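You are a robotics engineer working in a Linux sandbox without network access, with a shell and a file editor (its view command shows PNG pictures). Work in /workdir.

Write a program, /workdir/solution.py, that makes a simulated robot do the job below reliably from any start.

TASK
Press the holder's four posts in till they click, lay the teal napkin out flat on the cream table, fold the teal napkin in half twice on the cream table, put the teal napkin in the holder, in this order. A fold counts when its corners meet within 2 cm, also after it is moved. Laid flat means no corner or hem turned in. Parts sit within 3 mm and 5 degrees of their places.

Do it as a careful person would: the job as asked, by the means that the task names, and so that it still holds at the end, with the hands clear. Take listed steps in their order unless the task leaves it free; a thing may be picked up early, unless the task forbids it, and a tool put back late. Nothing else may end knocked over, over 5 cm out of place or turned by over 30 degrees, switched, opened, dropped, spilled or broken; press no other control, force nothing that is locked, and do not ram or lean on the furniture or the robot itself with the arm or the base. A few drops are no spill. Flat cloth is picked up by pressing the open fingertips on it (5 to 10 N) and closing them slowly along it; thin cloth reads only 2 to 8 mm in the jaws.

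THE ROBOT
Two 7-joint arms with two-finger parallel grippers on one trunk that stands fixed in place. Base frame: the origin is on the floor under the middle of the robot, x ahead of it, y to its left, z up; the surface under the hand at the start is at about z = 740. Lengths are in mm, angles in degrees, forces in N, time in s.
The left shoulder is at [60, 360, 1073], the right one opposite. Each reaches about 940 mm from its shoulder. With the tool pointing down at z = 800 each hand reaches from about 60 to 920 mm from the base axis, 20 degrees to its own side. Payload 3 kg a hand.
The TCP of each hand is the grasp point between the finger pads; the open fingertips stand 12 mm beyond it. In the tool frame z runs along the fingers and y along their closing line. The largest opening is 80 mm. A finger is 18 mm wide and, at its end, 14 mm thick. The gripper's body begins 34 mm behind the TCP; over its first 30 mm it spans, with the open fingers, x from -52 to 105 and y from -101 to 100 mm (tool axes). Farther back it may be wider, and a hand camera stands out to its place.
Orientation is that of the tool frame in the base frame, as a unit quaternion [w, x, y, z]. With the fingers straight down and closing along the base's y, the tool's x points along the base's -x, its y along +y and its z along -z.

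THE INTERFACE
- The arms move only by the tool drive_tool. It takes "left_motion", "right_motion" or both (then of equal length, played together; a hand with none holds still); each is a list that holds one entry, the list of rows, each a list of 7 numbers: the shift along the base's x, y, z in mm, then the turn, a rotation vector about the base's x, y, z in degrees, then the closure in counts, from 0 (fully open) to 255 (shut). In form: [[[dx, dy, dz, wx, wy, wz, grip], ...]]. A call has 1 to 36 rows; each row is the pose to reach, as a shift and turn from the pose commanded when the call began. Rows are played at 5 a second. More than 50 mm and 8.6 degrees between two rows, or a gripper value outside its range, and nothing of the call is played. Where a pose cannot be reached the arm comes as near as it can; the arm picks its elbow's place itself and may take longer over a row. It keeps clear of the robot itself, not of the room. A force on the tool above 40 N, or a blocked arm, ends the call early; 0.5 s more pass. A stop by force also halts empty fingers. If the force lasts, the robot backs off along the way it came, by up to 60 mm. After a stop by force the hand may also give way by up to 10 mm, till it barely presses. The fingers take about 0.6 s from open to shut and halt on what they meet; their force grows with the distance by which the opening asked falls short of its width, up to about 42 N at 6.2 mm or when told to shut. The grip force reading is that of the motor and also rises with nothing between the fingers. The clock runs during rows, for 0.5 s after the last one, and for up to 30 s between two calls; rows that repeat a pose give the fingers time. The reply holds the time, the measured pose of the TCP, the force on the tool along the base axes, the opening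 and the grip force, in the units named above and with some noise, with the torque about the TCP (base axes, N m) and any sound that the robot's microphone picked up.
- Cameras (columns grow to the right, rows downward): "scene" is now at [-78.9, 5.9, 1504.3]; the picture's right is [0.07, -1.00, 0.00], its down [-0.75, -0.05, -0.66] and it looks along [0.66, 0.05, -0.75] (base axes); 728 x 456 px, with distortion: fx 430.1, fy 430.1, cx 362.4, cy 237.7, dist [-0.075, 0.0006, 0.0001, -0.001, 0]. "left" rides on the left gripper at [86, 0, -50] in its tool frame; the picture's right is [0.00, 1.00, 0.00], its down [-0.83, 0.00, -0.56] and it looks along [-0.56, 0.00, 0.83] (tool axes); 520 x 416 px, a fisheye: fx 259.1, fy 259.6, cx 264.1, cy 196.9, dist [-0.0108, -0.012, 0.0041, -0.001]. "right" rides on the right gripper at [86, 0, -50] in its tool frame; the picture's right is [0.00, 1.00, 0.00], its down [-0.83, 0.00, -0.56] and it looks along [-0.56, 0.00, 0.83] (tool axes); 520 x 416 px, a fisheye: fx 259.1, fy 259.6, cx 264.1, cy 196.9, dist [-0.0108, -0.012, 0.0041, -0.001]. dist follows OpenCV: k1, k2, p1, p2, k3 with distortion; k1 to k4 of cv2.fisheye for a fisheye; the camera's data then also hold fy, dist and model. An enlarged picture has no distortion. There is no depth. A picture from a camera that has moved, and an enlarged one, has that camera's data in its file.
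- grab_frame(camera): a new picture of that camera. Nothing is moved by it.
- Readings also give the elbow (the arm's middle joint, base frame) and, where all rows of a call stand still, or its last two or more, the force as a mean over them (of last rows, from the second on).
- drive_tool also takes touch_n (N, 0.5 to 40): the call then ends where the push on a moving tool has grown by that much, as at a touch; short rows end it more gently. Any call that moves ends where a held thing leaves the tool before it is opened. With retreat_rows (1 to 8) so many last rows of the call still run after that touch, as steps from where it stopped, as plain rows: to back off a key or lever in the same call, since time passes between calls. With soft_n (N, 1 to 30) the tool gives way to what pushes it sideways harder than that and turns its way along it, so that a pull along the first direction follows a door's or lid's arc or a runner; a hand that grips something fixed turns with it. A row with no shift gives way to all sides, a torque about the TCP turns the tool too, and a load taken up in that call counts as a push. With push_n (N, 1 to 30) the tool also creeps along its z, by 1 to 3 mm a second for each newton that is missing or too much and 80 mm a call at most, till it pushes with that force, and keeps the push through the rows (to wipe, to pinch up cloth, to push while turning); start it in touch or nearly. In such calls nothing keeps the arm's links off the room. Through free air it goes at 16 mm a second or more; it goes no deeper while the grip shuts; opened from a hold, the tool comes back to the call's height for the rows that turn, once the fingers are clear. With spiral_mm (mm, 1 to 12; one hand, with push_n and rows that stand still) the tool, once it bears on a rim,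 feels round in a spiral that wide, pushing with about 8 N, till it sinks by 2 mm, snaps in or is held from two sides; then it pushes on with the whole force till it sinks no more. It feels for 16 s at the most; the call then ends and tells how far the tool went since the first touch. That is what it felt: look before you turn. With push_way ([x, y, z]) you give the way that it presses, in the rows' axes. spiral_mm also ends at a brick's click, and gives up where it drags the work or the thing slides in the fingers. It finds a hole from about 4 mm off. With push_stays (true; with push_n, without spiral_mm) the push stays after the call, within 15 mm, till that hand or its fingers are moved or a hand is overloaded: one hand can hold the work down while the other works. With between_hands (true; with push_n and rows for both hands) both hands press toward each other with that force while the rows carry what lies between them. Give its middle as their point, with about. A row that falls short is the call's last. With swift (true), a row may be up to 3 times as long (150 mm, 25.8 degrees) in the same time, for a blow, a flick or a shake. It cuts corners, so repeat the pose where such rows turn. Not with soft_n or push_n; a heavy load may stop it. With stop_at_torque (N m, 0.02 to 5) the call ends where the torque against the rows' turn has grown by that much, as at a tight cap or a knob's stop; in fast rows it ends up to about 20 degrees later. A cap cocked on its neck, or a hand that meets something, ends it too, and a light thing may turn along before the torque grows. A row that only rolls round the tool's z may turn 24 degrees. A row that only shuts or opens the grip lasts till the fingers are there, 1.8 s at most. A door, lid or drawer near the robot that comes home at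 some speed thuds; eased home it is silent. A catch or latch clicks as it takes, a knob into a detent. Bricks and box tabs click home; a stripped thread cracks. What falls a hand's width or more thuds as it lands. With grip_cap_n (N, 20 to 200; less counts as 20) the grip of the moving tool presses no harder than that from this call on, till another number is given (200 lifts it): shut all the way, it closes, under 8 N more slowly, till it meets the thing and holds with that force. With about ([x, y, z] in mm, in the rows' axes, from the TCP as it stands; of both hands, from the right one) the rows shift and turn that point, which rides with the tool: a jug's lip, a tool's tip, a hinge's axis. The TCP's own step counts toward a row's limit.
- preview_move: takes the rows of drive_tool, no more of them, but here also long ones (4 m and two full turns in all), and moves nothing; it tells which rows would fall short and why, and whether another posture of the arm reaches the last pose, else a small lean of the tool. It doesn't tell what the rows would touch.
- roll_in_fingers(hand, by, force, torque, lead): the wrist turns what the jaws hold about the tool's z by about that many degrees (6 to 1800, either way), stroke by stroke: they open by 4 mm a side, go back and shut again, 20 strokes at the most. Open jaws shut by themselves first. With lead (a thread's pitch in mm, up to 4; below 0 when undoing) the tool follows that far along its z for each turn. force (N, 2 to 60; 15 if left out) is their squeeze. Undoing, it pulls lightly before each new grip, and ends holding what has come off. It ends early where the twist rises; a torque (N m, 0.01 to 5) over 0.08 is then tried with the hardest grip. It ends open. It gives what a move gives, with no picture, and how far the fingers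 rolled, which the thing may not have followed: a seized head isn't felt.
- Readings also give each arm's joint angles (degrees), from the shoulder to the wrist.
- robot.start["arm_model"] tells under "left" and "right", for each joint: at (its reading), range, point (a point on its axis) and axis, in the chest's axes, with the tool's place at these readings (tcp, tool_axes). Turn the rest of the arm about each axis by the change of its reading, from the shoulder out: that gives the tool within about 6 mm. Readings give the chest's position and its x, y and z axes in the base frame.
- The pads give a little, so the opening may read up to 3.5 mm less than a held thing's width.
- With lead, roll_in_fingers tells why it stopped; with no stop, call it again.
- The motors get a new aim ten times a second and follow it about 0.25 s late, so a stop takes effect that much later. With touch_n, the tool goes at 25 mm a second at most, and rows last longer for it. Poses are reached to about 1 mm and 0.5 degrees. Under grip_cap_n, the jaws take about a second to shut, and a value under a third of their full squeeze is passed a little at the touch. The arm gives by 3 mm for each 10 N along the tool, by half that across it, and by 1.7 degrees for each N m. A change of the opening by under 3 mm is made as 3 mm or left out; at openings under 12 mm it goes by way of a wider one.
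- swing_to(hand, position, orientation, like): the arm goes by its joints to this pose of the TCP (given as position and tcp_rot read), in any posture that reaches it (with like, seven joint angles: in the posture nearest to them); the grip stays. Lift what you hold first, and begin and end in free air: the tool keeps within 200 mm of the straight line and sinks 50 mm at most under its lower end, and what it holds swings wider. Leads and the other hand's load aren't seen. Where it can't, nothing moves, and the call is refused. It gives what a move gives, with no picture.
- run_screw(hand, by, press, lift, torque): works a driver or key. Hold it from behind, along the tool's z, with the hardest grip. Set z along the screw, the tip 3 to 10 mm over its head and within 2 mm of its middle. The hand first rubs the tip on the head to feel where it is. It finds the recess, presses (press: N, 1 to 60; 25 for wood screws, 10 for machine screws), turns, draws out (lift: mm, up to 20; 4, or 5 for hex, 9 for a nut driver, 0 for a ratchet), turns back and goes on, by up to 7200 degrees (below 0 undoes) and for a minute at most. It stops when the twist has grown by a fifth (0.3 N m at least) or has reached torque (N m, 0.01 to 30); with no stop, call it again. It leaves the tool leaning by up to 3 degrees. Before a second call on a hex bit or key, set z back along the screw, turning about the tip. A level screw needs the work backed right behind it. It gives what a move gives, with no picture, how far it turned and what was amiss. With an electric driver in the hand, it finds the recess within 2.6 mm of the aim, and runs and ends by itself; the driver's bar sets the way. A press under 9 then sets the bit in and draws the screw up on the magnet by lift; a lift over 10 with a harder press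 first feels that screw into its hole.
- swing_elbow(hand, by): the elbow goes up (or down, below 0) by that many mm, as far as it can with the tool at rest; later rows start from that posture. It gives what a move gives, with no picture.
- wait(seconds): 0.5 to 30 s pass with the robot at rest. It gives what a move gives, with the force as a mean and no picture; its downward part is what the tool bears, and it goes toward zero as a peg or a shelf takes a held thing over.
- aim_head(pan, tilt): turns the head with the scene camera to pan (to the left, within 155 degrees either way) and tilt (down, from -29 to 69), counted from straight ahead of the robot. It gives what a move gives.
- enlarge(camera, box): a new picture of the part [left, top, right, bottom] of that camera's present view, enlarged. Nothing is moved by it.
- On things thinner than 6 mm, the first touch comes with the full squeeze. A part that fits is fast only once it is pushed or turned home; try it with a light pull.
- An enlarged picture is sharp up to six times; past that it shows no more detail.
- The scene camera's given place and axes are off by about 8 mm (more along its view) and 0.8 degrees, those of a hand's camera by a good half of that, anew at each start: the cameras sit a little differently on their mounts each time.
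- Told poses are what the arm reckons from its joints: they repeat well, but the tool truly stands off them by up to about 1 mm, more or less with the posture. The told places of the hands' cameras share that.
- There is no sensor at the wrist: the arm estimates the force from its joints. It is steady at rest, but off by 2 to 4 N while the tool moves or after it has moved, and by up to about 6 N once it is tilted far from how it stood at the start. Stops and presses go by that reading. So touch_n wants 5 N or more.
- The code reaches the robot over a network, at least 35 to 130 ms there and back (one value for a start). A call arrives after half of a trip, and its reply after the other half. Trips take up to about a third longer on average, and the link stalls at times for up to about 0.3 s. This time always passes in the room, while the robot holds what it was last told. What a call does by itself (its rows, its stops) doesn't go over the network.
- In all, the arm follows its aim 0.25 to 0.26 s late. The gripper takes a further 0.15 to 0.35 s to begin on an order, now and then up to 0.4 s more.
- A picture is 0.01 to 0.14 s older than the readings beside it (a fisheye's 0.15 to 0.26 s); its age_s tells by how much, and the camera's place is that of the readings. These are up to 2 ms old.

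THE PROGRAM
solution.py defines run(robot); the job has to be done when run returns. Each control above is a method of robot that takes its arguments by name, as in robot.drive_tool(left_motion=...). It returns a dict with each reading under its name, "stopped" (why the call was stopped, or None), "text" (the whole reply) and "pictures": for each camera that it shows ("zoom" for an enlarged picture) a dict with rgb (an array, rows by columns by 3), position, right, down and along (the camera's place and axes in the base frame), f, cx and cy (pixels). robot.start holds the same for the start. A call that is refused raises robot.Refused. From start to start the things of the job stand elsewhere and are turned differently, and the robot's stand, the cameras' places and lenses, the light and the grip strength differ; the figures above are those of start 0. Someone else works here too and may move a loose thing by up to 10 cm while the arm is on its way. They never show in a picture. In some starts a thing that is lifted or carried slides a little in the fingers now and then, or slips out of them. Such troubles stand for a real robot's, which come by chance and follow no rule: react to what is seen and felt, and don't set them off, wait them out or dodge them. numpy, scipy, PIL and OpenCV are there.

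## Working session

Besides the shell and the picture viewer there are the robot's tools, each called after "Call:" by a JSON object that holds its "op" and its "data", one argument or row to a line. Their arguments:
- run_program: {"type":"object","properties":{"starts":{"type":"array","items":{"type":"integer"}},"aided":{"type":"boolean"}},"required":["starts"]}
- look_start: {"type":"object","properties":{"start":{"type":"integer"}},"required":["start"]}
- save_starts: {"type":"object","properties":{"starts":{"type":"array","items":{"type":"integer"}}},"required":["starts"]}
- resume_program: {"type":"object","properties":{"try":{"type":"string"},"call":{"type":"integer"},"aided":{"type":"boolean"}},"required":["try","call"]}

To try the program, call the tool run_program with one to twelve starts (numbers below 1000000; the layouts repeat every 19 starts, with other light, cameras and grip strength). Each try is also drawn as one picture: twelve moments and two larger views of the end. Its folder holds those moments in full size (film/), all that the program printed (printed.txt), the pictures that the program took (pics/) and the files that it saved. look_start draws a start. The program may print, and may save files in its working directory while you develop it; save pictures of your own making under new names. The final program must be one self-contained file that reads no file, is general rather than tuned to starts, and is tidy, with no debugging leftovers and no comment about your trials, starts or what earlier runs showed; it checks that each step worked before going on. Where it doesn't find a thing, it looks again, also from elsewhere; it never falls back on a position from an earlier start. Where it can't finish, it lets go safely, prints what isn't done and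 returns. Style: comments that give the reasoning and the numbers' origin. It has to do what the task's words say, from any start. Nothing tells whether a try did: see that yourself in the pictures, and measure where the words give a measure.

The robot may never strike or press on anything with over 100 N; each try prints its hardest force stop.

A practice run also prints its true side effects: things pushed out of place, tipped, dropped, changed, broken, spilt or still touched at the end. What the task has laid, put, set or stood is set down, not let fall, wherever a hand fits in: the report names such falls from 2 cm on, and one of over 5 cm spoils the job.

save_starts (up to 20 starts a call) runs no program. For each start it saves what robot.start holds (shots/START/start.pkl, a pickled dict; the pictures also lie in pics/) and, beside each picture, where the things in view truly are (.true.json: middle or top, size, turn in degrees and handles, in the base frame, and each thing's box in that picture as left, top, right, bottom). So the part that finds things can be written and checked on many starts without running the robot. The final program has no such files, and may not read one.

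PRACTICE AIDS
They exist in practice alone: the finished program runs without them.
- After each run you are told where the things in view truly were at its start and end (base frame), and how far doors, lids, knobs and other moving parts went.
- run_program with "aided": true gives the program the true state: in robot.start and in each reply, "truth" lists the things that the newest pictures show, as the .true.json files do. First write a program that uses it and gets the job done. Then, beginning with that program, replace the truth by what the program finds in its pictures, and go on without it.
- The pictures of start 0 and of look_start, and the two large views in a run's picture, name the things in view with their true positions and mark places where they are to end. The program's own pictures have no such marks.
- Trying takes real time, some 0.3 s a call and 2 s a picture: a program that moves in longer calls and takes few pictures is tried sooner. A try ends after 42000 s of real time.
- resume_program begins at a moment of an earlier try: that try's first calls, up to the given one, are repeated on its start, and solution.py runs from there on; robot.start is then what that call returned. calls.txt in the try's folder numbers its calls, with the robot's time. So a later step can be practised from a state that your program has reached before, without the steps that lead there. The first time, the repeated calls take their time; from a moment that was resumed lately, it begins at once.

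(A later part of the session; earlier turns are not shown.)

View /workdir/v/a.png

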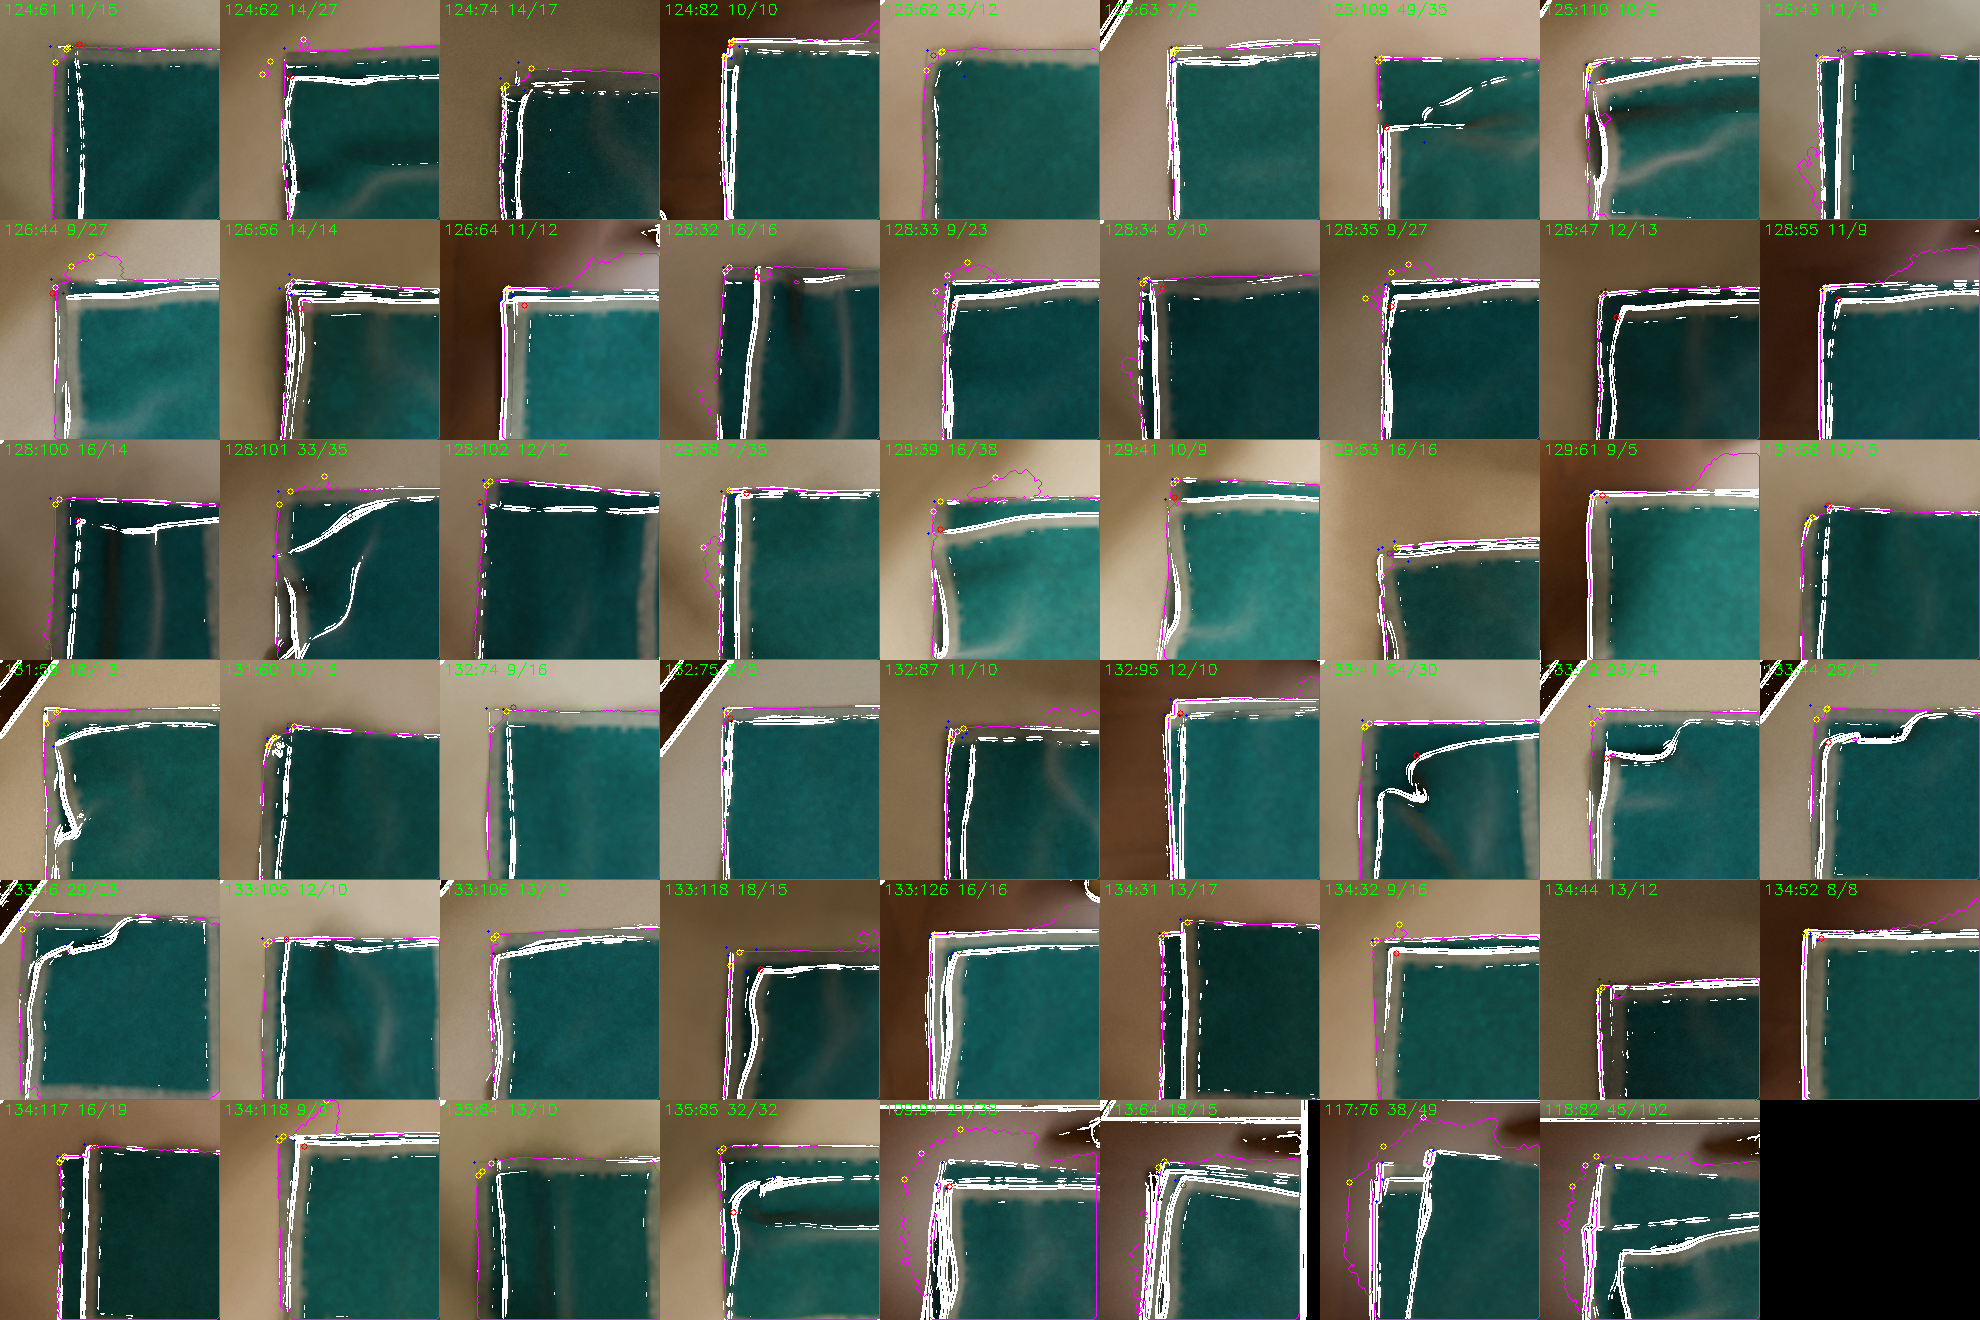

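```bash
cd /workdir; cp bak/c23/e_shape.py src/e_shape.py; cd /tmp; python3 - <<'E'
s=open('lay.py').read()
i=s.index("    cloth=m.cloth_in"); j=s.index("    r,q=np")
s=s[:i]+'''    teal=m.teal_in(view,cream,grid); col=view.sample(grid,m.tints(view,cream,0.5))
    def lines(L,s):
        a,b,c=(nd.gaussian_filter(L,s,order=o) for o in((2,0),(1,1),(0,2)))
        return abs(a+c)/2+np.hypot((a-c)/2,b)
    L=col[...,2]+0.3*col[...,0]
    edge=lines(L,1.1)>TH
    gap=nd.distance_transform_edt(~teal)/2; vis=nd.binary_erosion(m.seen(view,grid),iterations=8,border_value=1)
    far=(gap>20)
    rim=teal.copy()
    for x,s,lo in((L,1.3,0.010),(col[...,0],2.2,0.002)):
        e=lines(x,s); rim|=e>max(lo,3.5*np.median(e[far&vis]))
    disc=lambda r:cv2.getStructuringElement(cv2.MORPH_ELLIPSE,(2*r+1,2*r+1))
    rim&=~far
    lab,n=nd.label(rim); rim&=np.bincount(lab.ravel())[lab]>30
    free=nd.distance_transform_edt(~rim)>7
    ground=nd.binary_propagation(far&free,mask=free)
    cloth=nd.distance_transform_edt(~ground)>7+4
    cloth=nd.binary_propagation(teal&cloth,mask=nd.binary_opening(cloth,iterations=2))
'''+s[j:]
open('lay.py','w').write(s)
E
python3 lay.py
```

```text
124:61m 11/11; 124:62m 14/13; 124:74t 14/91; 124:82m 10/9; 125:62m 23/5; 125:63m 7/8; 125:109m 49/35; 125:110m 10/15; 126:43m 11/14; 126:44m 9/12; 126:56t 14/15; 126:64m 11/14; 128:32m 16/25; 128:33m 9/13; 128:34m 5/12; 128:35m 9/14; 128:47t 12/14; 128:55m 11/13; 128:100m 16/17; 128:101m 33/35; 128:102m 12/14; 129:38m 7/12; 129:39m 16/14; 129:41m 10/11; 129:53t 16/12; 129:61m 9/11; 131:58m 13/17; 131:59m 18/23; 131:60m 13/18; 132:74m 9/9; 132:75m 8/7; 132:87t 11/14; 132:95m 12/11; 133:41m 54/30; 133:42m 23/26; 133:44m 25/18; 133:46m 29/33; 133:105m 12/11; 133:106m 13/9; 133:118t 18/18; 133:126m 16/18; 134:31m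 13/18; 134:32m 9/15; 134:44t 13/100; 134:52m 8/13; 134:117m 16/20; 134:118m 9/14; 135:84m 13/32; 135:85m 32/33; 109:94s 21/16; 113:64s 18/21; 117:76s 38/34; 118:82s 45/85; 
```

View /workdir/v/a.png

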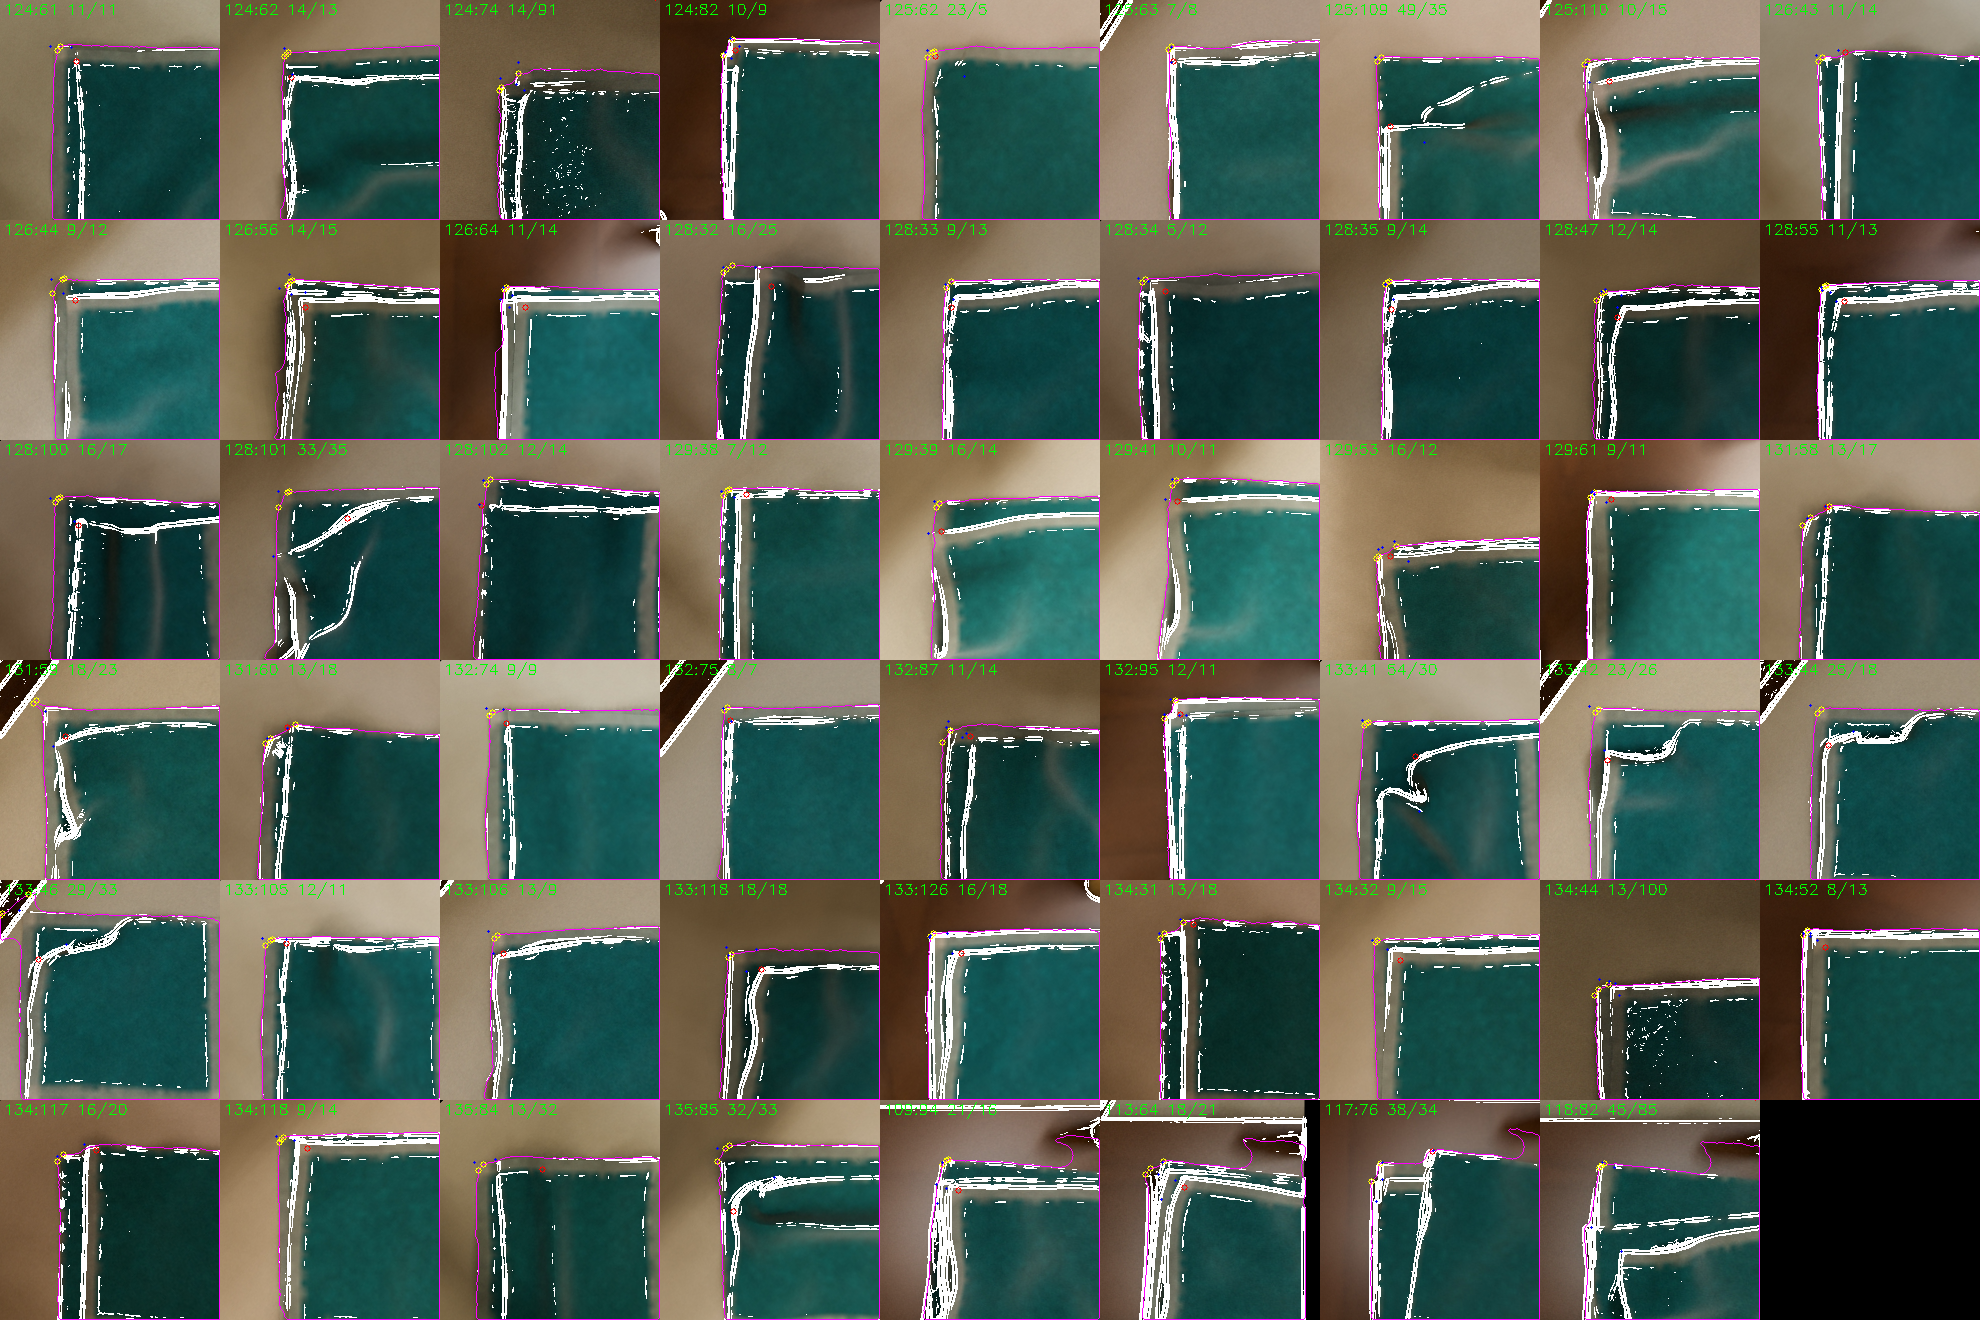

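```bash
cd /tmp; python3 - <<'E'
s=open('lay.py').read()
s=s.replace('''    L=col[...,2]+0.3*col[...,0]
    edge=lines(L,1.1)>TH
''','''    L=view.sample(grid,cv2.GaussianBlur(np.log(view.rgb.astype(np.float32).mean(2)+4),(0,0),0.5))
    edge=lines(L,1.1)>np.maximum(0.042,0.022+0.4*nd.gaussian_gradient_magnitude(L,2.5))
    lab,n=nd.label(edge,np.ones((3,3))); edge&=np.bincount(lab.ravel())[lab]>6
''').replace("top=apex(edge|~cloth,6)-3","top=apex(edge|~cloth,8)-3").replace("    rim&=~far\n","    rim&=gap<16\n")
open('lay.py','w').write(s)
E
python3 lay.py
```

```text
124:61m 11/10; 124:62m 14/12; 124:74t 14/14; 124:82m 10/3; 125:62m 23/5; 125:63m 7/7; 125:109m 49/35; 125:110m 10/9; 126:43m 11/14; 126:44m 9/10; 126:56t 14/14; 126:64m 11/13; 128:32m 16/17; 128:33m 9/8; 128:34m 5/6; 128:35m 9/8; 128:47t 12/13; 128:55m 11/9; 128:100m 16/15; 128:101m 33/38; 128:102m 12/13; 129:38m 7/7; 129:39m 16/13; 129:41m 10/10; 129:53t 16/12; 129:61m 9/6; 131:58m 13/17; 131:59m 18/17; 131:60m 13/19; 132:74m 9/12; 132:75m 8/6; 132:87t 11/13; 132:95m 12/12; 133:41m 54/29; 133:42m 23/25; 133:44m 25/17; 133:46m 29/28; 133:105m 12/11; 133:106m 13/11; 133:118t 18/17; 133:126m 16/16; 134:31m 13/17; 134:32m 9/9; 134:44t 13/7; 134:52m 8/9; 134:117m 16/19; 134:118m 9/13; 135:84m 13/17; 135:85m 32/34; 109:94s 21/14; 113:64s 18/19; 117:76s 38/34; 118:82s 45/85; 
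```

View /workdir/v/a.png

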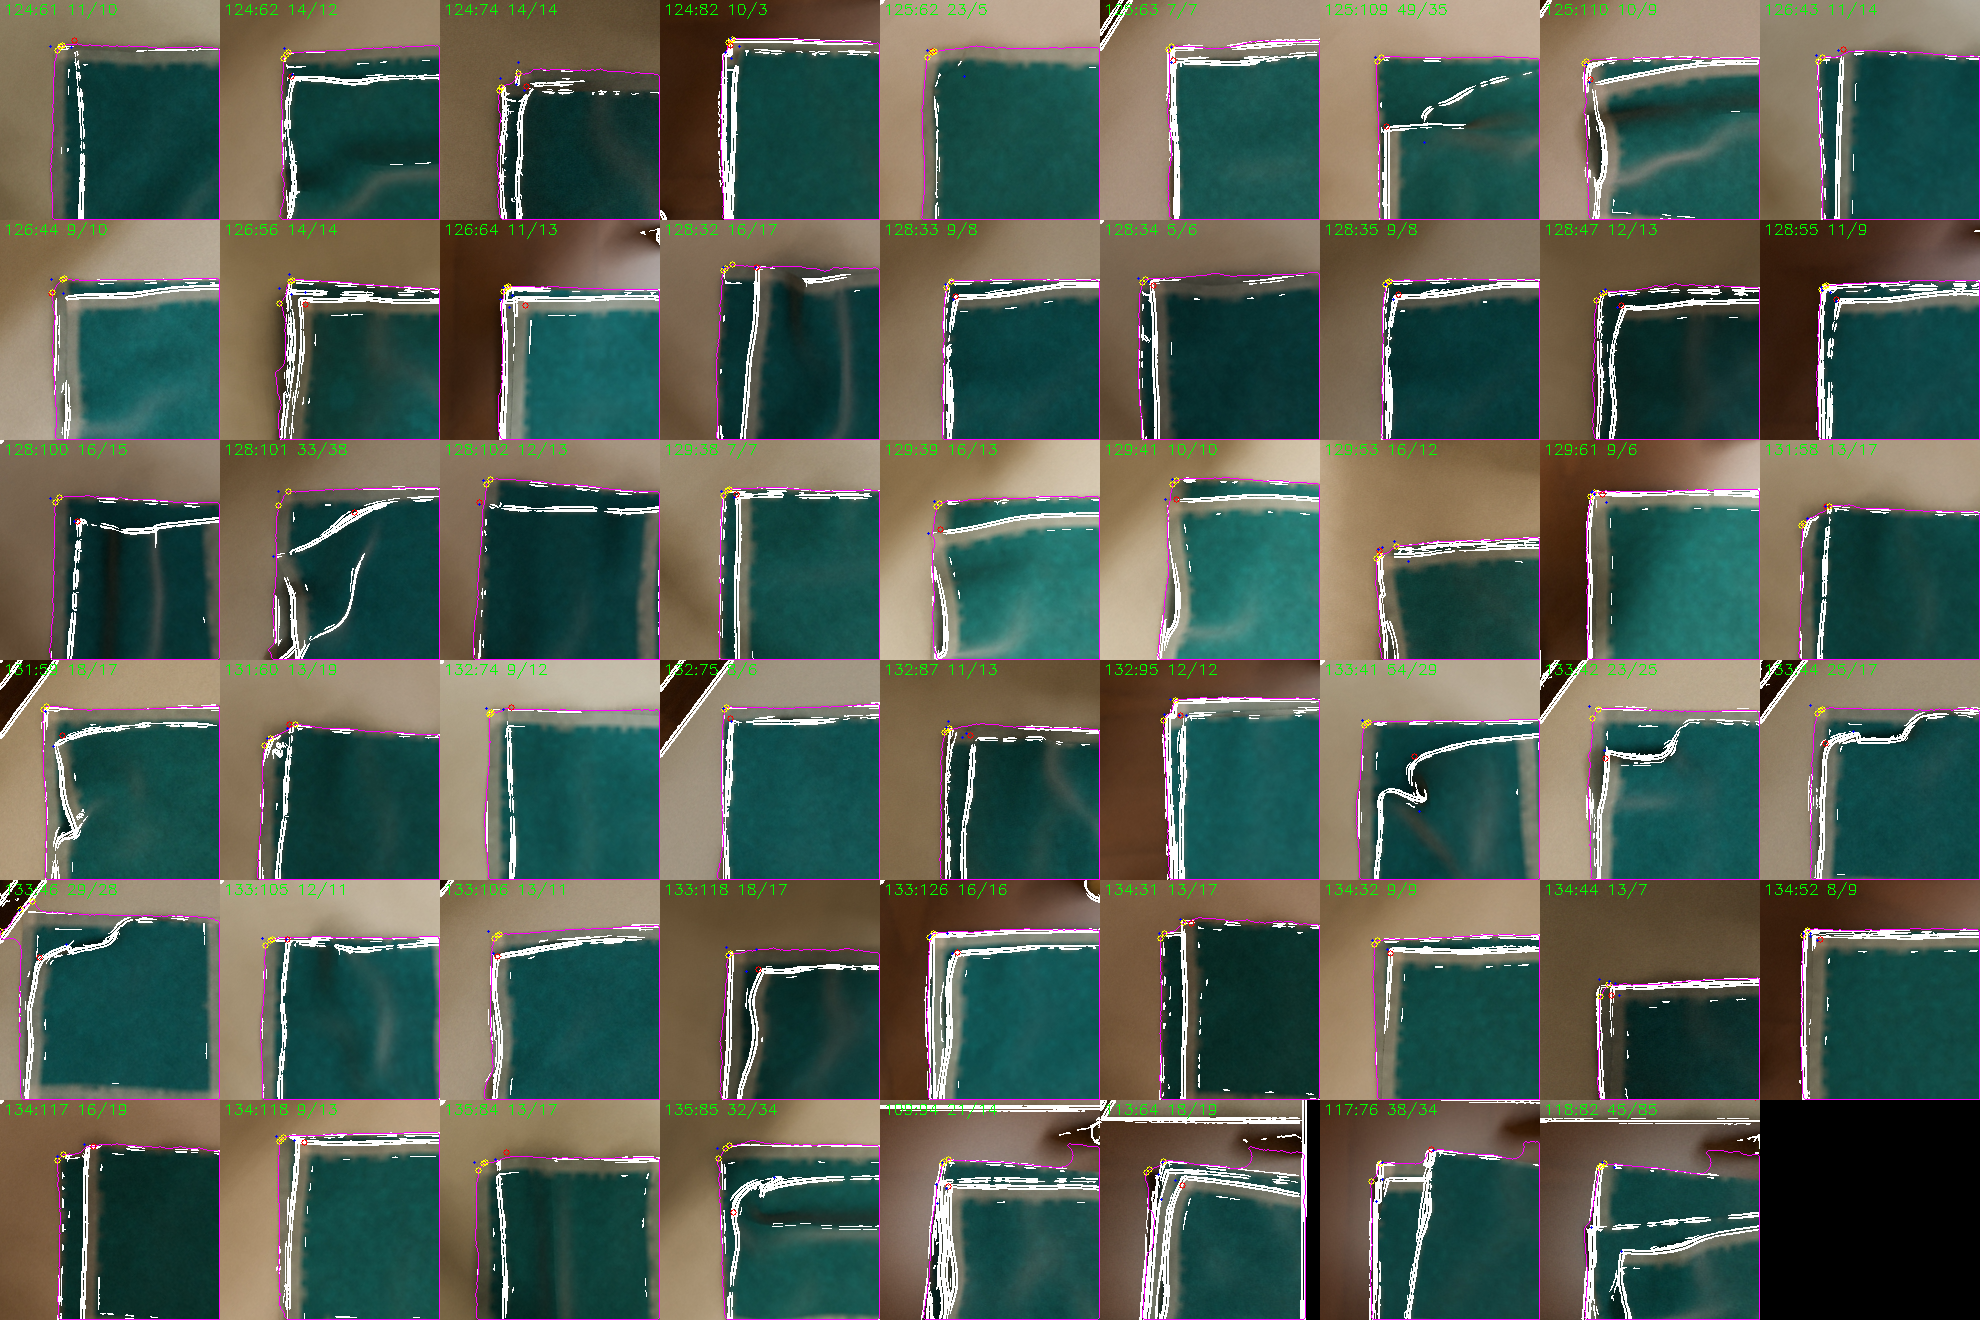

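```bash
cd /workdir/src; cat >> e_shape.py <<'E'


def sharpness(image, scale):
    """The image's greatest curvature at each cell: high at thin lines and sharp steps, low in shadows and sheen."""
    a, b, c = (ndimage.gaussian_filter(image, scale, order=order) for order in ((2, 0), (1, 1), (0, 2)))
    return abs(a + c) / 2 + np.hypot((a - c) / 2, b)


def without_specks(mask, size):
    labels = ndimage.label(mask, np.ones((3, 3)))[0]
    return mask & (np.bincount(labels.ravel())[labels] > size)


def corner_spread(view, cream, place, out, level):
    """How far apart an enlarged view shows the corners of the layers that end near a place; good to about 3 mm."""
    grid = level_grid(place, *(heading(angle_of(out) + turn) for turn in (135, -135)), (-35, 75), (-35, 75), level)
    light = view.sample(grid, cv2.GaussianBlur(np.log(view.rgb.astype(np.float32).mean(2) + 4), (0, 0), 0.5))
    tint, teal = view.sample(grid, tints(view, cream, 0.5))[..., 0], teal_in(view, cream, grid)
    gap = ndimage.distance_transform_edt(~teal) * 0.5
    beyond = (gap > 20) & ndimage.binary_erosion(seen(view, grid), iterations=8, border_value=1)
    if teal.mean() < 0.1 or beyond.mean() < 0.02:
        return np.inf
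    # The ground is smooth right up to the stack, whose pale borders may have just the ground's colour.
    rough = teal.copy()
    for lines, least in ((sharpness(light, 1.3), 0.01), (sharpness(tint, 2.2), 0.002)):
        rough |= lines > max(least, 3.5 * np.median(lines[beyond]))
    wood = ndimage.binary_opening((tint > 0.3) & (level == TABLE_Z), iterations=5)      # the holder may stand close by
    rough = without_specks(rough & (gap < 16) & ~ndimage.binary_dilation(wood, iterations=12), 30)
    smooth = ndimage.distance_transform_edt(~rough) > 7
    stack = ndimage.distance_transform_edt(~ndimage.binary_propagation(beyond & smooth, mask=smooth)) > 11
    stack = ndimage.binary_propagation(teal & stack, mask=ndimage.binary_opening(stack, iterations=2))
    # A layer's edge is sharper than any line of the pattern. The top layer's corner is the outermost
    # place from which a wedge of 60 degrees and 40 mm crosses no edge; the others stick out as the stack's points.
    edges = sharpness(light, 1.1) > np.maximum(0.042, 0.022 + 0.4 * ndimage.gaussian_gradient_magnitude(light, 2.5))
    edges = without_specks(edges, 6) | ~ndimage.binary_erosion(stack, iterations=2, border_value=1)
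    steps = np.indices((80, 80))
    wedge = (steps.min(0) >= 0.27 * steps.max(0)) & (np.hypot(*steps) < 80)
    top = np.argwhere(cv2.filter2D(np.float32(edges), -1, np.float32(wedge), anchor=(0, 0), borderType=cv2.BORDER_CONSTANT) < 8)
    cells = np.argwhere(stack)
    points = [top[top.sum(1).argmin()] - 3] + [cells[np.argmin(cells @ heading(angle))] for angle in (27, 45, 63)]
    return spatial.distance.pdist(points).max() * 0.5
E
cat > /tmp/lay2.py <<'E'
from mv import *
from scipy import spatial
for d in D:
    v=prep(d); me=m.corner_spread(v,d['cream'],d['place'],d['out'],d['level'])
    T,n=truth(d); Q=np.array([t[1:] for t in T]); tr=spatial.distance.pdist(Q).max()
    if Q[:,:2].min()>-22: print(f"{d['name']}{d['tag'][0]} {tr:.0f}/{me:.0f}"+(' !!' if (tr>20)!=(me>19) else ''),end='; ')
E
cd /tmp; python3 lay2.py; cat > /tmp/hc.py <<'E'
from mv import *
from scipy import stats
H=pickle.load(open('/tmp/hov.pkl','rb'))
R=[];ims=[]
for d in H:
    v=prep(d); C=np.array(d['truth']['own_corners']); near=C[np.argsort(C[:,0])[:2]]; near=near[np.argsort(-near[:,1])]
    k=0 if d['camera']=='left' else 1; c=near[k]; along=m.unit((near[1-k]-c)[:2]); inward=m.left_of(along); inward*=np.sign(inward[0])
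    f=m.find_corner(v,d['cream'],c[:2],inward,along,26.0)
    if not f: print('none',d['name']); continue
    g=m.level_grid(c[:2],inward,along,(-40,90),(-40,120)); cl=m.cloth_in(v,d['cream'],g)
    s0=(f[0]-c[:2])@along; prof=[np.median(cl[:,int(2*(40+s0+a)):int(2*(40+s0+b))].argmax(0))/2-40 for a,b in((10,25),(35,55),(69,83))]
    e=(f[0]-c[:2])@inward
    R.append([e,s0,*prof,c[2]-740])
    if abs(e)>4.5 or abs(s0)>6:
        print(d['name'],d['camera'],np.round(R[-1],1)); im=v.sample(g).copy(); cv2.circle(im,(80,80),2,(255,0,0),-1); cv2.circle(im,(int(80+2*s0),int(80+2*e)),2,(255,255,0),-1); cv2.putText(im,d['name'],(3,14),0,0.5,(0,0,255),1)
        for a in(11,69): cv2.rectangle(im,(int(80+2*(s0+a-14+0)),int(80+2*(e-5))),(int(80+2*(s0+a)),int(80+2*(e+13))),(255,255,0),1)
        ims.append(im)
R=np.array(R); print(np.median(R,0),R.std(0)); sheet(ims,6)
E
python3 hc.py
```

```text
124:61m 11/9; 124:62m 14/12; 124:74t 14/13; 124:82m 10/2; 125:62m 23/4 !!; 125:63m 7/7; 125:65m 6/7; 125:67m 6/7; 125:109m 49/35; 125:110m 10/9; 125:111m 49/34; 125:112m 10/17; 125:113m 49/35; 125:114m 10/19; 126:43m 11/14; 126:44m 9/9; 126:56t 14/14; 126:64m 11/13; 128:32m 16/16; 128:33m 9/8; 128:34m 5/6; 128:35m 9/8; 128:47t 12/13; 128:55m 11/9; 128:100m 16/15; 128:101m 33/38; 128:102m 12/12; 128:104m 13/12; 129:38m 7/6; 129:39m 16/13; 129:40m 7/6; 129:41m 10/10; 129:53t 16/9; 129:61m 9/6; 131:58m 13/17; 131:59m 18/17; 131:60m 13/16; 131:62m 13/18; 132:74m 9/12; 132:75m 8/6; 132:87t 11/13; 132:95m 12/11; 133:41m 54/29; 133:42m 23/25; 133:43m 54/30; 133:44m 25/17 !!; 133:45m 54/31; 133:105m 12/11; 133:106m 13/10; 133:118t 18/17; 133:126m 16/16; 133:127m 17/15; 134:31m 13/16; 134:32m 9/9; 134:44t 13/6; 134:52m 8/9; 134:117m 16/19 !!; 134:118m 9/13; 134:119m 15/17; 134:120m 9/9; 135:84m 13/16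; 135:85m 32/34; 109:94s 21/13 !!; 113:64s 18/19 !!; 117:76s 38/28; 118:82s 45/85; 88:92 right [ -9.9  -9.9  -2.8 -10.5  -9.   16. ]
91:82 right [ -7.  -16.4  -1.5 -13.2 -12.   25. ]
101:55 right [-2.5 -7.   3.  -4.  -3.  15. ]
112:27 right [ -6.2  -7.1   2.8 -10.5 -11.5   1. ]
114:28 right [ 4.6 -4.   4.   3.   1.   1. ]
128:86 right [ -5.9   2.9  -3.5  -9.5 -11.    1. ]
131:44 right [ -8.5  -3.8  -2.8 -12.  -12.    1. ]
135:69 left [-2.2 -8.6 -3.  -4.  -5.5  8. ]
[-0.  -0.2 -0.4 -0.5 -1.1  1. ] [2.2 2.9 4.9 3.  3.2 3.3]
```

View /workdir/v/a.png

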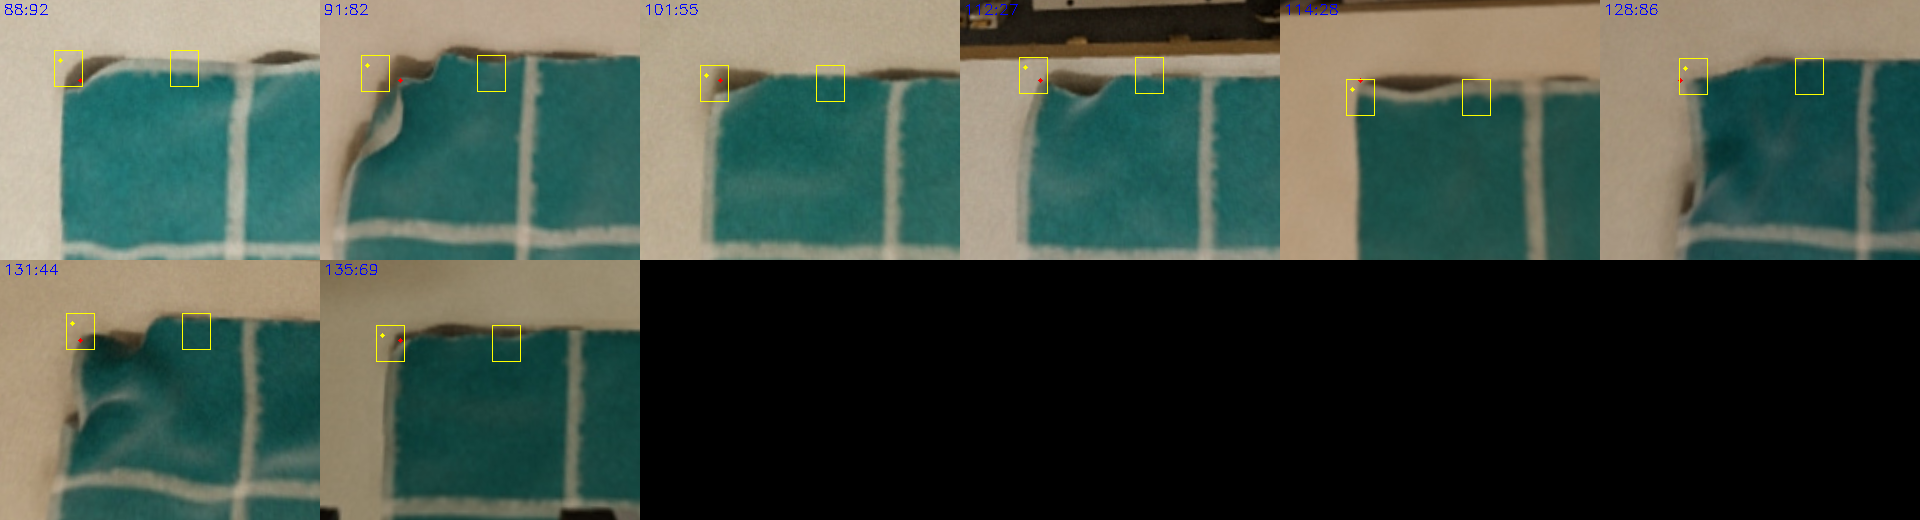

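```bash
cd /workdir/src; PYTHONPATH=/tmp python3 - <<'E'
from ed import F
F('e_shape.py').rep('''def sharpness(image''','''def shortfall(view, cream, corner, ahead, across):
    """How far a ridge has drawn a corner's tip back from where its hems would meet, as a shift."""
    cloth = cloth_in(view, cream, level_grid(corner, ahead, across, (-40, 80), (-40, 80)))[80:, 80:]
    # The first 9 mm are left out, since two pale borders cross in the table's colour.
    row = min(int(np.median(cloth[:, 18:40].argmax(0))), 18)
    column = min(np.median(cloth[row + 18:row + 36].argmax(1)), 18)
    return (row * ahead + column * across) / 2


def sharpness(image''').save()
F('g_napkin.py').rep('''            views[hand], shifts[hand] = view, found[0] - pinch.corner[0] if found else shift
''','''            if found:
                shift = found[0] - pinch.corner[0] + shortfall(view, cream, found[0], *pinch.corner[1:])
                log("  tip", hand, near_truth(self.rig, pinch.corner[0] + shift, *pinch.corner[1:]))  # DEV
            views[hand], shifts[hand] = view, shift
''').save()
E
cat > /tmp/hc2.py <<'E'
from mv import *
H=pickle.load(open('/tmp/hov.pkl','rb'))
R=[]
for d in H:
    v=prep(d); C=np.array(d['truth']['own_corners']); near=C[np.argsort(C[:,0])[:2]]; near=near[np.argsort(-near[:,1])]
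    k=0 if d['camera']=='left' else 1; c=near[k]; along=m.unit((near[1-k]-c)[:2]); inward=m.left_of(along); inward*=np.sign(inward[0])
    f=m.find_corner(v,d['cream'],c[:2],inward,along,26.0); F=np.array([inward,along])
    s=m.shortfall(v,d['cream'],f[0],inward,along)
    R.append([*F@(f[0]-c[:2]),*F@(f[0]+s-c[:2]),c[2]-740])
    if np.abs(R[-1][:4]).max()>5: print(d['name'],d['camera'],np.round(R[-1],1))
R=np.array(R); print(np.mean(R,0),R.std(0))
E
cd /tmp; python3 hc2.py
```

```text
87:33 left [ 0.5 -5.5  3.  -4.5  4. ]
88:92 right [-9.9 -9.9 -1.4 -9.9 16. ]
91:82 right [ -7.  -16.4   0.5 -13.1  25. ]
101:55 right [-2.5 -7.   4.  -4.7 15. ]
112:27 right [-6.2 -7.1  1.8 -4.8  1. ]
125:47 left [ 4.3 -5.4  4.3 -2.1  1. ]
128:86 right [-5.9  2.9 -3.4  3.2  1. ]
131:44 right [-8.5 -3.8 -3.5 -3.8  1. ]
135:69 left [-2.2 -8.6 -2.2 -5.1  8. ]
[-0.3 -0.6  0.1 -0.1  2.3] [2.2 2.9 1.7 2.5 3.3]
```

```bash
cd /workdir/src; PYTHONPATH=/tmp python3 - <<'E'
from ed import F
F('e_shape.py').rep("borderType=cv2.BORDER_CONSTANT) < 8)","borderType=cv2.BORDER_CONSTANT) < 18)").rep(".argmin()] - 3]",".argmin()] - 2]").save()
F('f_cloth.py').rep("HEM_INSET, HEM_FOOT = 4.0, 11.0     # a hem is held so far in from it, with so much beyond the outer finger","HEM_INSET, HEM_FOOT = 4.0, 12.5     # a hem is held so far in from it, with so much under the outer finger"
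).between("NUDGE_INSET","LOOSE_JAWS","").between("    def nudge(","    def brush(",""
).rep('''        The hands come down inward, so the feet beyond the fingers trail and cannot tuck under.
''','''        Those feet hang 22 mm deep; from there on the hands come down inward, so they trail and cannot tuck under.
''').rep("They pause where","The fingers pause where").rep("angle)), 14.0, PINCH_JAWS - 6","angle)), 17.0, PINCH_JAWS - 6").rep('''[pose.at_height(TOUCH_Z + 18), pose.moved(at(-SIDE[h] * inward * line, 0)).at_height(TOUCH_Z + 4)]
''','''[pose.moved(at(-SIDE[h] * by * line, 0)).at_height(TOUCH_Z + z) for by, z in ((0, 23), (12, 15), (inward, 4))]
''').save()
F('g_napkin.py').between("NEAT, MEET","NEAREST_X",'''MEET = 19.0             # the task allows 20 mm between a fold's corners
''').between("    def match(","    # -- into the holder",'''    def meets(self, camera, place, out):
        """Whether that camera sees the layers' corners meet near a place."""
        level = self.room.level_at(place)
        window = [at(p, level) for p in placed(rectangle(135, 135) - 25, (*place, angle_of(out) - 45))]
        view = self.rig.enlarge(self.room.look(camera), window, camera)
        keep(self.room, "match", view, camera); SAVED[-1].update(place=place, out=out, level=level, ids=self.ids); log("  match", camera, round(min(corner_spread(view, self.room.cream[camera], place, out, level), 999)), "true", true_spread(self, place))  # DEV
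        return corner_spread(view, self.room.cream[camera], place, out, level) < MEET

    def corners_meet(self, place, out):
        """The same, seen from straight above if a hand gets there."""
        hand, lookout = self.hands.lookout(place, out) or (None, None)
        self.room.park([other for other in HANDS if other != hand])
        if hand:
            self.room.travel(hand, lookout, opening=0.0, rest=1)
        return self.meets(hand or "scene", place, out)

    def is_halved(self, outline):
        """Whether the napkin lies as a strip with its corners together. Its outline leaves out the pale borders."""
        return (abs(outline.length - (NAPKIN - LINE / 2)) < 25 and abs(outline.width - (NAPKIN - LINE) / 2) < 15 and outline.fill > 0.87
                and all(self.corners_meet(*outline.corner(SLANT + 180 + turn)) for turn in (-45, 45)))

    @staticmethod
    def is_quartered(outline, fill):
        """Whether an outline is a quarter's, give or take the margin and the standing crease, and fills so much of its box."""
        return outline.length < NAPKIN / 2 + 26 and outline.width > NAPKIN / 2 - 21 and outline.fill > fill

''').between('''        folded = self.square_misfit''','''            hold = Hold(hands.poses())
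            way = [hold.poses(hold.middle - [130''','''        outline = self.see("fold_second", away=())
        gaps(self.rig, "fold_second", heading(0))  # DEV
        if self.is_quartered(outline, 0.75) and self.meets("scene", *outline.corner(135)) and hands.tighten():
''').between('''        own = own_places(outline.points''','''    def fold_and_load''','''        """Whether the napkin lies inside the posts, still folded."""
        return (np.abs(own_places(outline.points, self.room.holder)).max() < HOLES.max() and self.is_quartered(outline, 0.85)
                and self.corners_meet(*outline.corner(wrap(self.room.holder[2], 90) + 135)))

''').rep('''            if self.strip_misfit(outline) > 30 or not self.corners_meet([outline.corner(SLANT + 180 + turn) for turn in (-45, 45)]):
''','''            if not self.is_halved(outline):
''').rep('''; log(" misfit", round(self.strip_misfit(outline)))''','').between('''                done = self.is_loaded''','''            outline = self.see("unpinched")''','''                return self.is_loaded(outline)
''').save()
F('zdev.py').between("def true_layers",None,'''def true_spread(n,place):
    C=corners(n.rig)
    if C is None: return None
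    near=[k for k in range(4) if dist(C[k,:2],place)<90]
    return round(spatial.distance.pdist(C[near]).max()) if len(near)>1 else None
''').save()
E
cd /tmp; python3 lay2.py; cd /workdir; echo; grep -h "SEE fold_second\|SEE loaded\|SEE fold_first" runs/161_*/log.txt | cut -c1-70 | sort; cat /tmp/flow.py; python3 /tmp/flow.py 161
```

```text
124:61m 11/8; 124:62m 14/13; 124:74t 14/12; 124:82m 10/2; 125:62m 23/5 !!; 125:63m 7/7; 125:65m 6/7; 125:67m 6/7; 125:109m 49/35; 125:110m 10/9; 125:111m 49/34; 125:112m 10/15; 125:113m 49/35; 125:114m 10/13; 126:43m 11/14; 126:44m 9/8; 126:56t 14/13; 126:64m 11/12; 128:32m 16/16; 128:33m 9/8; 128:34m 5/7; 128:35m 9/8; 128:47t 12/12; 128:55m 11/9; 128:100m 16/15; 128:101m 33/38; 128:102m 12/13; 128:104m 13/12; 129:38m 7/6; 129:39m 16/13; 129:40m 7/6; 129:41m 10/9; 129:53t 16/9; 129:61m 9/3; 131:58m 13/17; 131:59m 18/17; 131:60m 13/16; 131:62m 13/18; 132:74m 9/8; 132:75m 8/6; 132:87t 11/13; 132:95m 12/11; 133:41m 54/29; 133:42m 23/23; 133:43m 54/30; 133:44m 25/15 !!; 133:45m 54/31; 133:105m 12/11; 133:106m 13/10; 133:118t 18/16; 133:126m 16/14; 133:127m 17/14; 134:31m 13/20 !!; 134:32m 9/9; 134:44t 13/5; 134:52m 8/4; 134:117m 16/17; 134:118m 9/9; 134:119m 15/14; 134:120m 9/9; 135:84m 13/13; 135:85m 32/34; 109:94s 21/12 !!; 113:64s 18/17; 117:76s 38/28; 118:82s 45/85; 
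SEE fold_first #104 [615. 123.  37.] 373 177 fill 0.951 cell [0.0, 0.7
SEE fold_first #108 [669.  97.  31.] 375 183 fill 0.917 cell [0.0, 0.3
SEE fold_first #116 [635.  89.  39.] 377 187 fill 0.935 cell [0.0, 0.8
SEE fold_first #30 [637.  96.  38.] 380 185 fill 0.94 cell [0.0, 0.86,
SEE fold_first #31 [612. 127.  35.] 379 183 fill 0.945 cell [0.0, 0.74
SEE fold_first #34 [491. 187. -15.] 297 192 fill 0.629 cell [0.0, 0.07
SEE fold_first #37 [619.  99.  34.] 370 184 fill 0.961 cell [0.0, 0.76
SEE fold_first #40 [604. 138.  36.] 376 178 fill 0.922 cell [0.0, 0.49
SEE fold_first #42 [624. 128.  40.] 373 184 fill 0.96 cell [0.0, 0.84,
SEE fold_first #57 [647.  84.  36.] 376 179 fill 0.959 cell [0.0, 0.87
SEE fold_first #60 [643.  93.  37.] 379 180 fill 0.941 cell [0.0, 0.64
SEE fold_first #61 [656.  97.  32.] 373 178 fill 0.954 cell [0.0, 0.9,
SEE fold_first #73 [641.  96.  37.] 377 178 fill 0.96 cell [0.0, 0.93,
SEE fold_first #83 [589. 101.  39.] 373 175 fill 0.96 cell [0.0, 0.41,
SEE fold_first #99 [594. 143.  32.] 374 177 fill 0.935 cell [0.0, 0.68
SEE fold_second #117 [566. 131.  -1.] 194 180 fill 0.882 cell [0.0, 0.
SEE fold_second #43 [566.  77.   2.] 189 184 fill 0.879 cell [0.0, 0.0
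SEE fold_second #46 [556. 132.   0.] 190 184 fill 0.907 cell [0.0, 0.0
SEE fold_second #52 [567.  63.   3.] 190 184 fill 0.868 cell [0.0, 0.0
SEE fold_second #55 [560. 120. -90.] 190 190 fill 0.855 cell [0.0, 0.0
SEE fold_second #73 [557.  73.  -2.] 194 178 fill 0.884 cell [0.0, 0.0
SEE fold_second #86 [559.  78.   0.] 189 180 fill 0.909 cell [0.0, 0.0
SEE loaded #125 [ 574. -202.   28.] 193 178 fill 0.899 cell [0.0, 0.0,
SEE loaded #51 [ 596. -255.  -56.] 186 182 fill 0.93 cell [0.0, 0.0, 0
SEE loaded #54 [ 581. -201.  -58.] 187 186 fill 0.944 cell [0.0, 0.0, 
SEE loaded #60 [ 601. -247.  -58.] 188 181 fill 0.923 cell [0.0, 0.0, 
SEE loaded #63 [ 584. -201.   32.] 190 187 fill 0.907 cell [0.0, 0.01,
SEE loaded #81 [ 586. -261.   33.] 184 183 fill 0.934 cell [0.0, 0.0, 
SEE loaded #94 [ 583. -255.   28.] 190 181 fill 0.914 cell [0.0, 0.0, 
import sys,glob,re
for r in sorted(glob.glob(f'/workdir/runs/{sys.argv[1]}_*'),key=lambda r:int(r.split('start')[1])):
    out=[]
    for l in open(r+'/log.txt'):
        l=l.rstrip()
        if l.startswith('posts done'): out.append('P%d'%float(l.split()[-1]))
        elif l.startswith(' move'): out.append({'tip':'1','tips':'2','hem':'H'}[l.split()[1]]+('+' if l.split()[2]=='1' else ''))
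        elif l.startswith(' scrape'): out.append('sc')
        elif l.startswith(' turn'): out.append('tu')
        elif l.startswith('  no glide'): out.append('NOGLIDE')
        elif l.startswith('  lost'): out.append('LOST')
        elif l.startswith('  no '): out.append(l.split()[1].upper()+'?')
        elif 'stop:' in l and ('above' in l or 'blocked' in l or 'over 40' in l): out.append('!')
        elif l.startswith('SEE'): t=l.split()[-1]
        elif l.startswith('FLAT'): out.append('FLAT'+t)
        elif l.startswith('  #fold_first'):
            import numpy as np
            C=np.array(eval(l[l.index('[['):])); D=np.linalg.norm(C[:,None]-C,axis=2)+999*np.eye(4); out.append('F1=%d'%D.min(1).max())
        elif l.startswith('  #fold_second'): out.append('F2='+l.split()[2])
        elif l.startswith('  #loaded'): out.append('L='+l.split()[2])
        elif l.startswith('  #'): out.append(l.split()[0][1:]+'='+l.split()[2])
        elif l.startswith(' misfit'): out.append('(m%s)'%l.split()[1])
    print(r.split('start')[1],' '.join(out),'t',t)
124 P409 1 2 2+ 2+ 2+ 2 2+ tu 2 tu sc H FLAT1090 F1=14 (m12) F2=14 L=10 matched=10 1 2 H t 1437
125 P309 1 2 2+ 2+ 2 2+ 2 tu sc H tu sc FLAT965 F1=23 (m6) H tu sc tu sc FLAT1328 F1=48 (m11) 2 t 1433
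126 P214 1 2+ 2 tu sc H FLAT638 F1=11 (m8) F2=14 L=11 matched=11 1 2+ 2 H+ sc H tu sc H FLAT1405 t 1405
127  t 1405
128 P214 2 2+ H FLAT467 F1=15 (m12) F2=12 L=11 matched=11 1 2 2 2+ 2 H+ FLAT1074 F1=34 (m7) 1 2+ 2 tu sc t 1414
129 P207 2+ 2 2+ H sc FLAT547 F1=16 (m7) F2=16 L=9 matched=9 1 1 2 2+ 2+ 2 tu sc 2+ 2 tu tu sc H t 1442
130 P224 1 1 2 2+ LOST 2 2+ 2 2 2+ 2 tu H tu sc tu sc 2 tu sc H tu tu sc tu sc t 1414
131 P660 1 2 2+ 2 2+ 2 2 2+ 2 2+ H FLAT1318 F1=18 (m9) t 1374
132 P343 1 1 2 2+ sc tu sc H tu sc tu sc tu sc H FLAT1024 F1=9 (m10) F2=11 L=12 matched=12 1 1 2+ 2 t 1403
133 P223 2+ 2 2+ H tu sc FLAT630 F1=53 (m9) H+ 2 2+ sc H sc H FLAT1175 F1=12 (m6) F2=18 L=16 matched=16 t 1412
134 P314 1 2 H+ FLAT527 F1=13 (m13) F2=13 L=8 matched=8 1 2 2+ H tu sc tu sc H FLAT1287 F1=14 (m13) t 1433
135 P421 1 2 2 2+ H tu sc FLAT934 LOST F1=178 (m126) 2+ 2 2+ sc H tu sc FLAT1372 F1=32 (m11) t 1433
```

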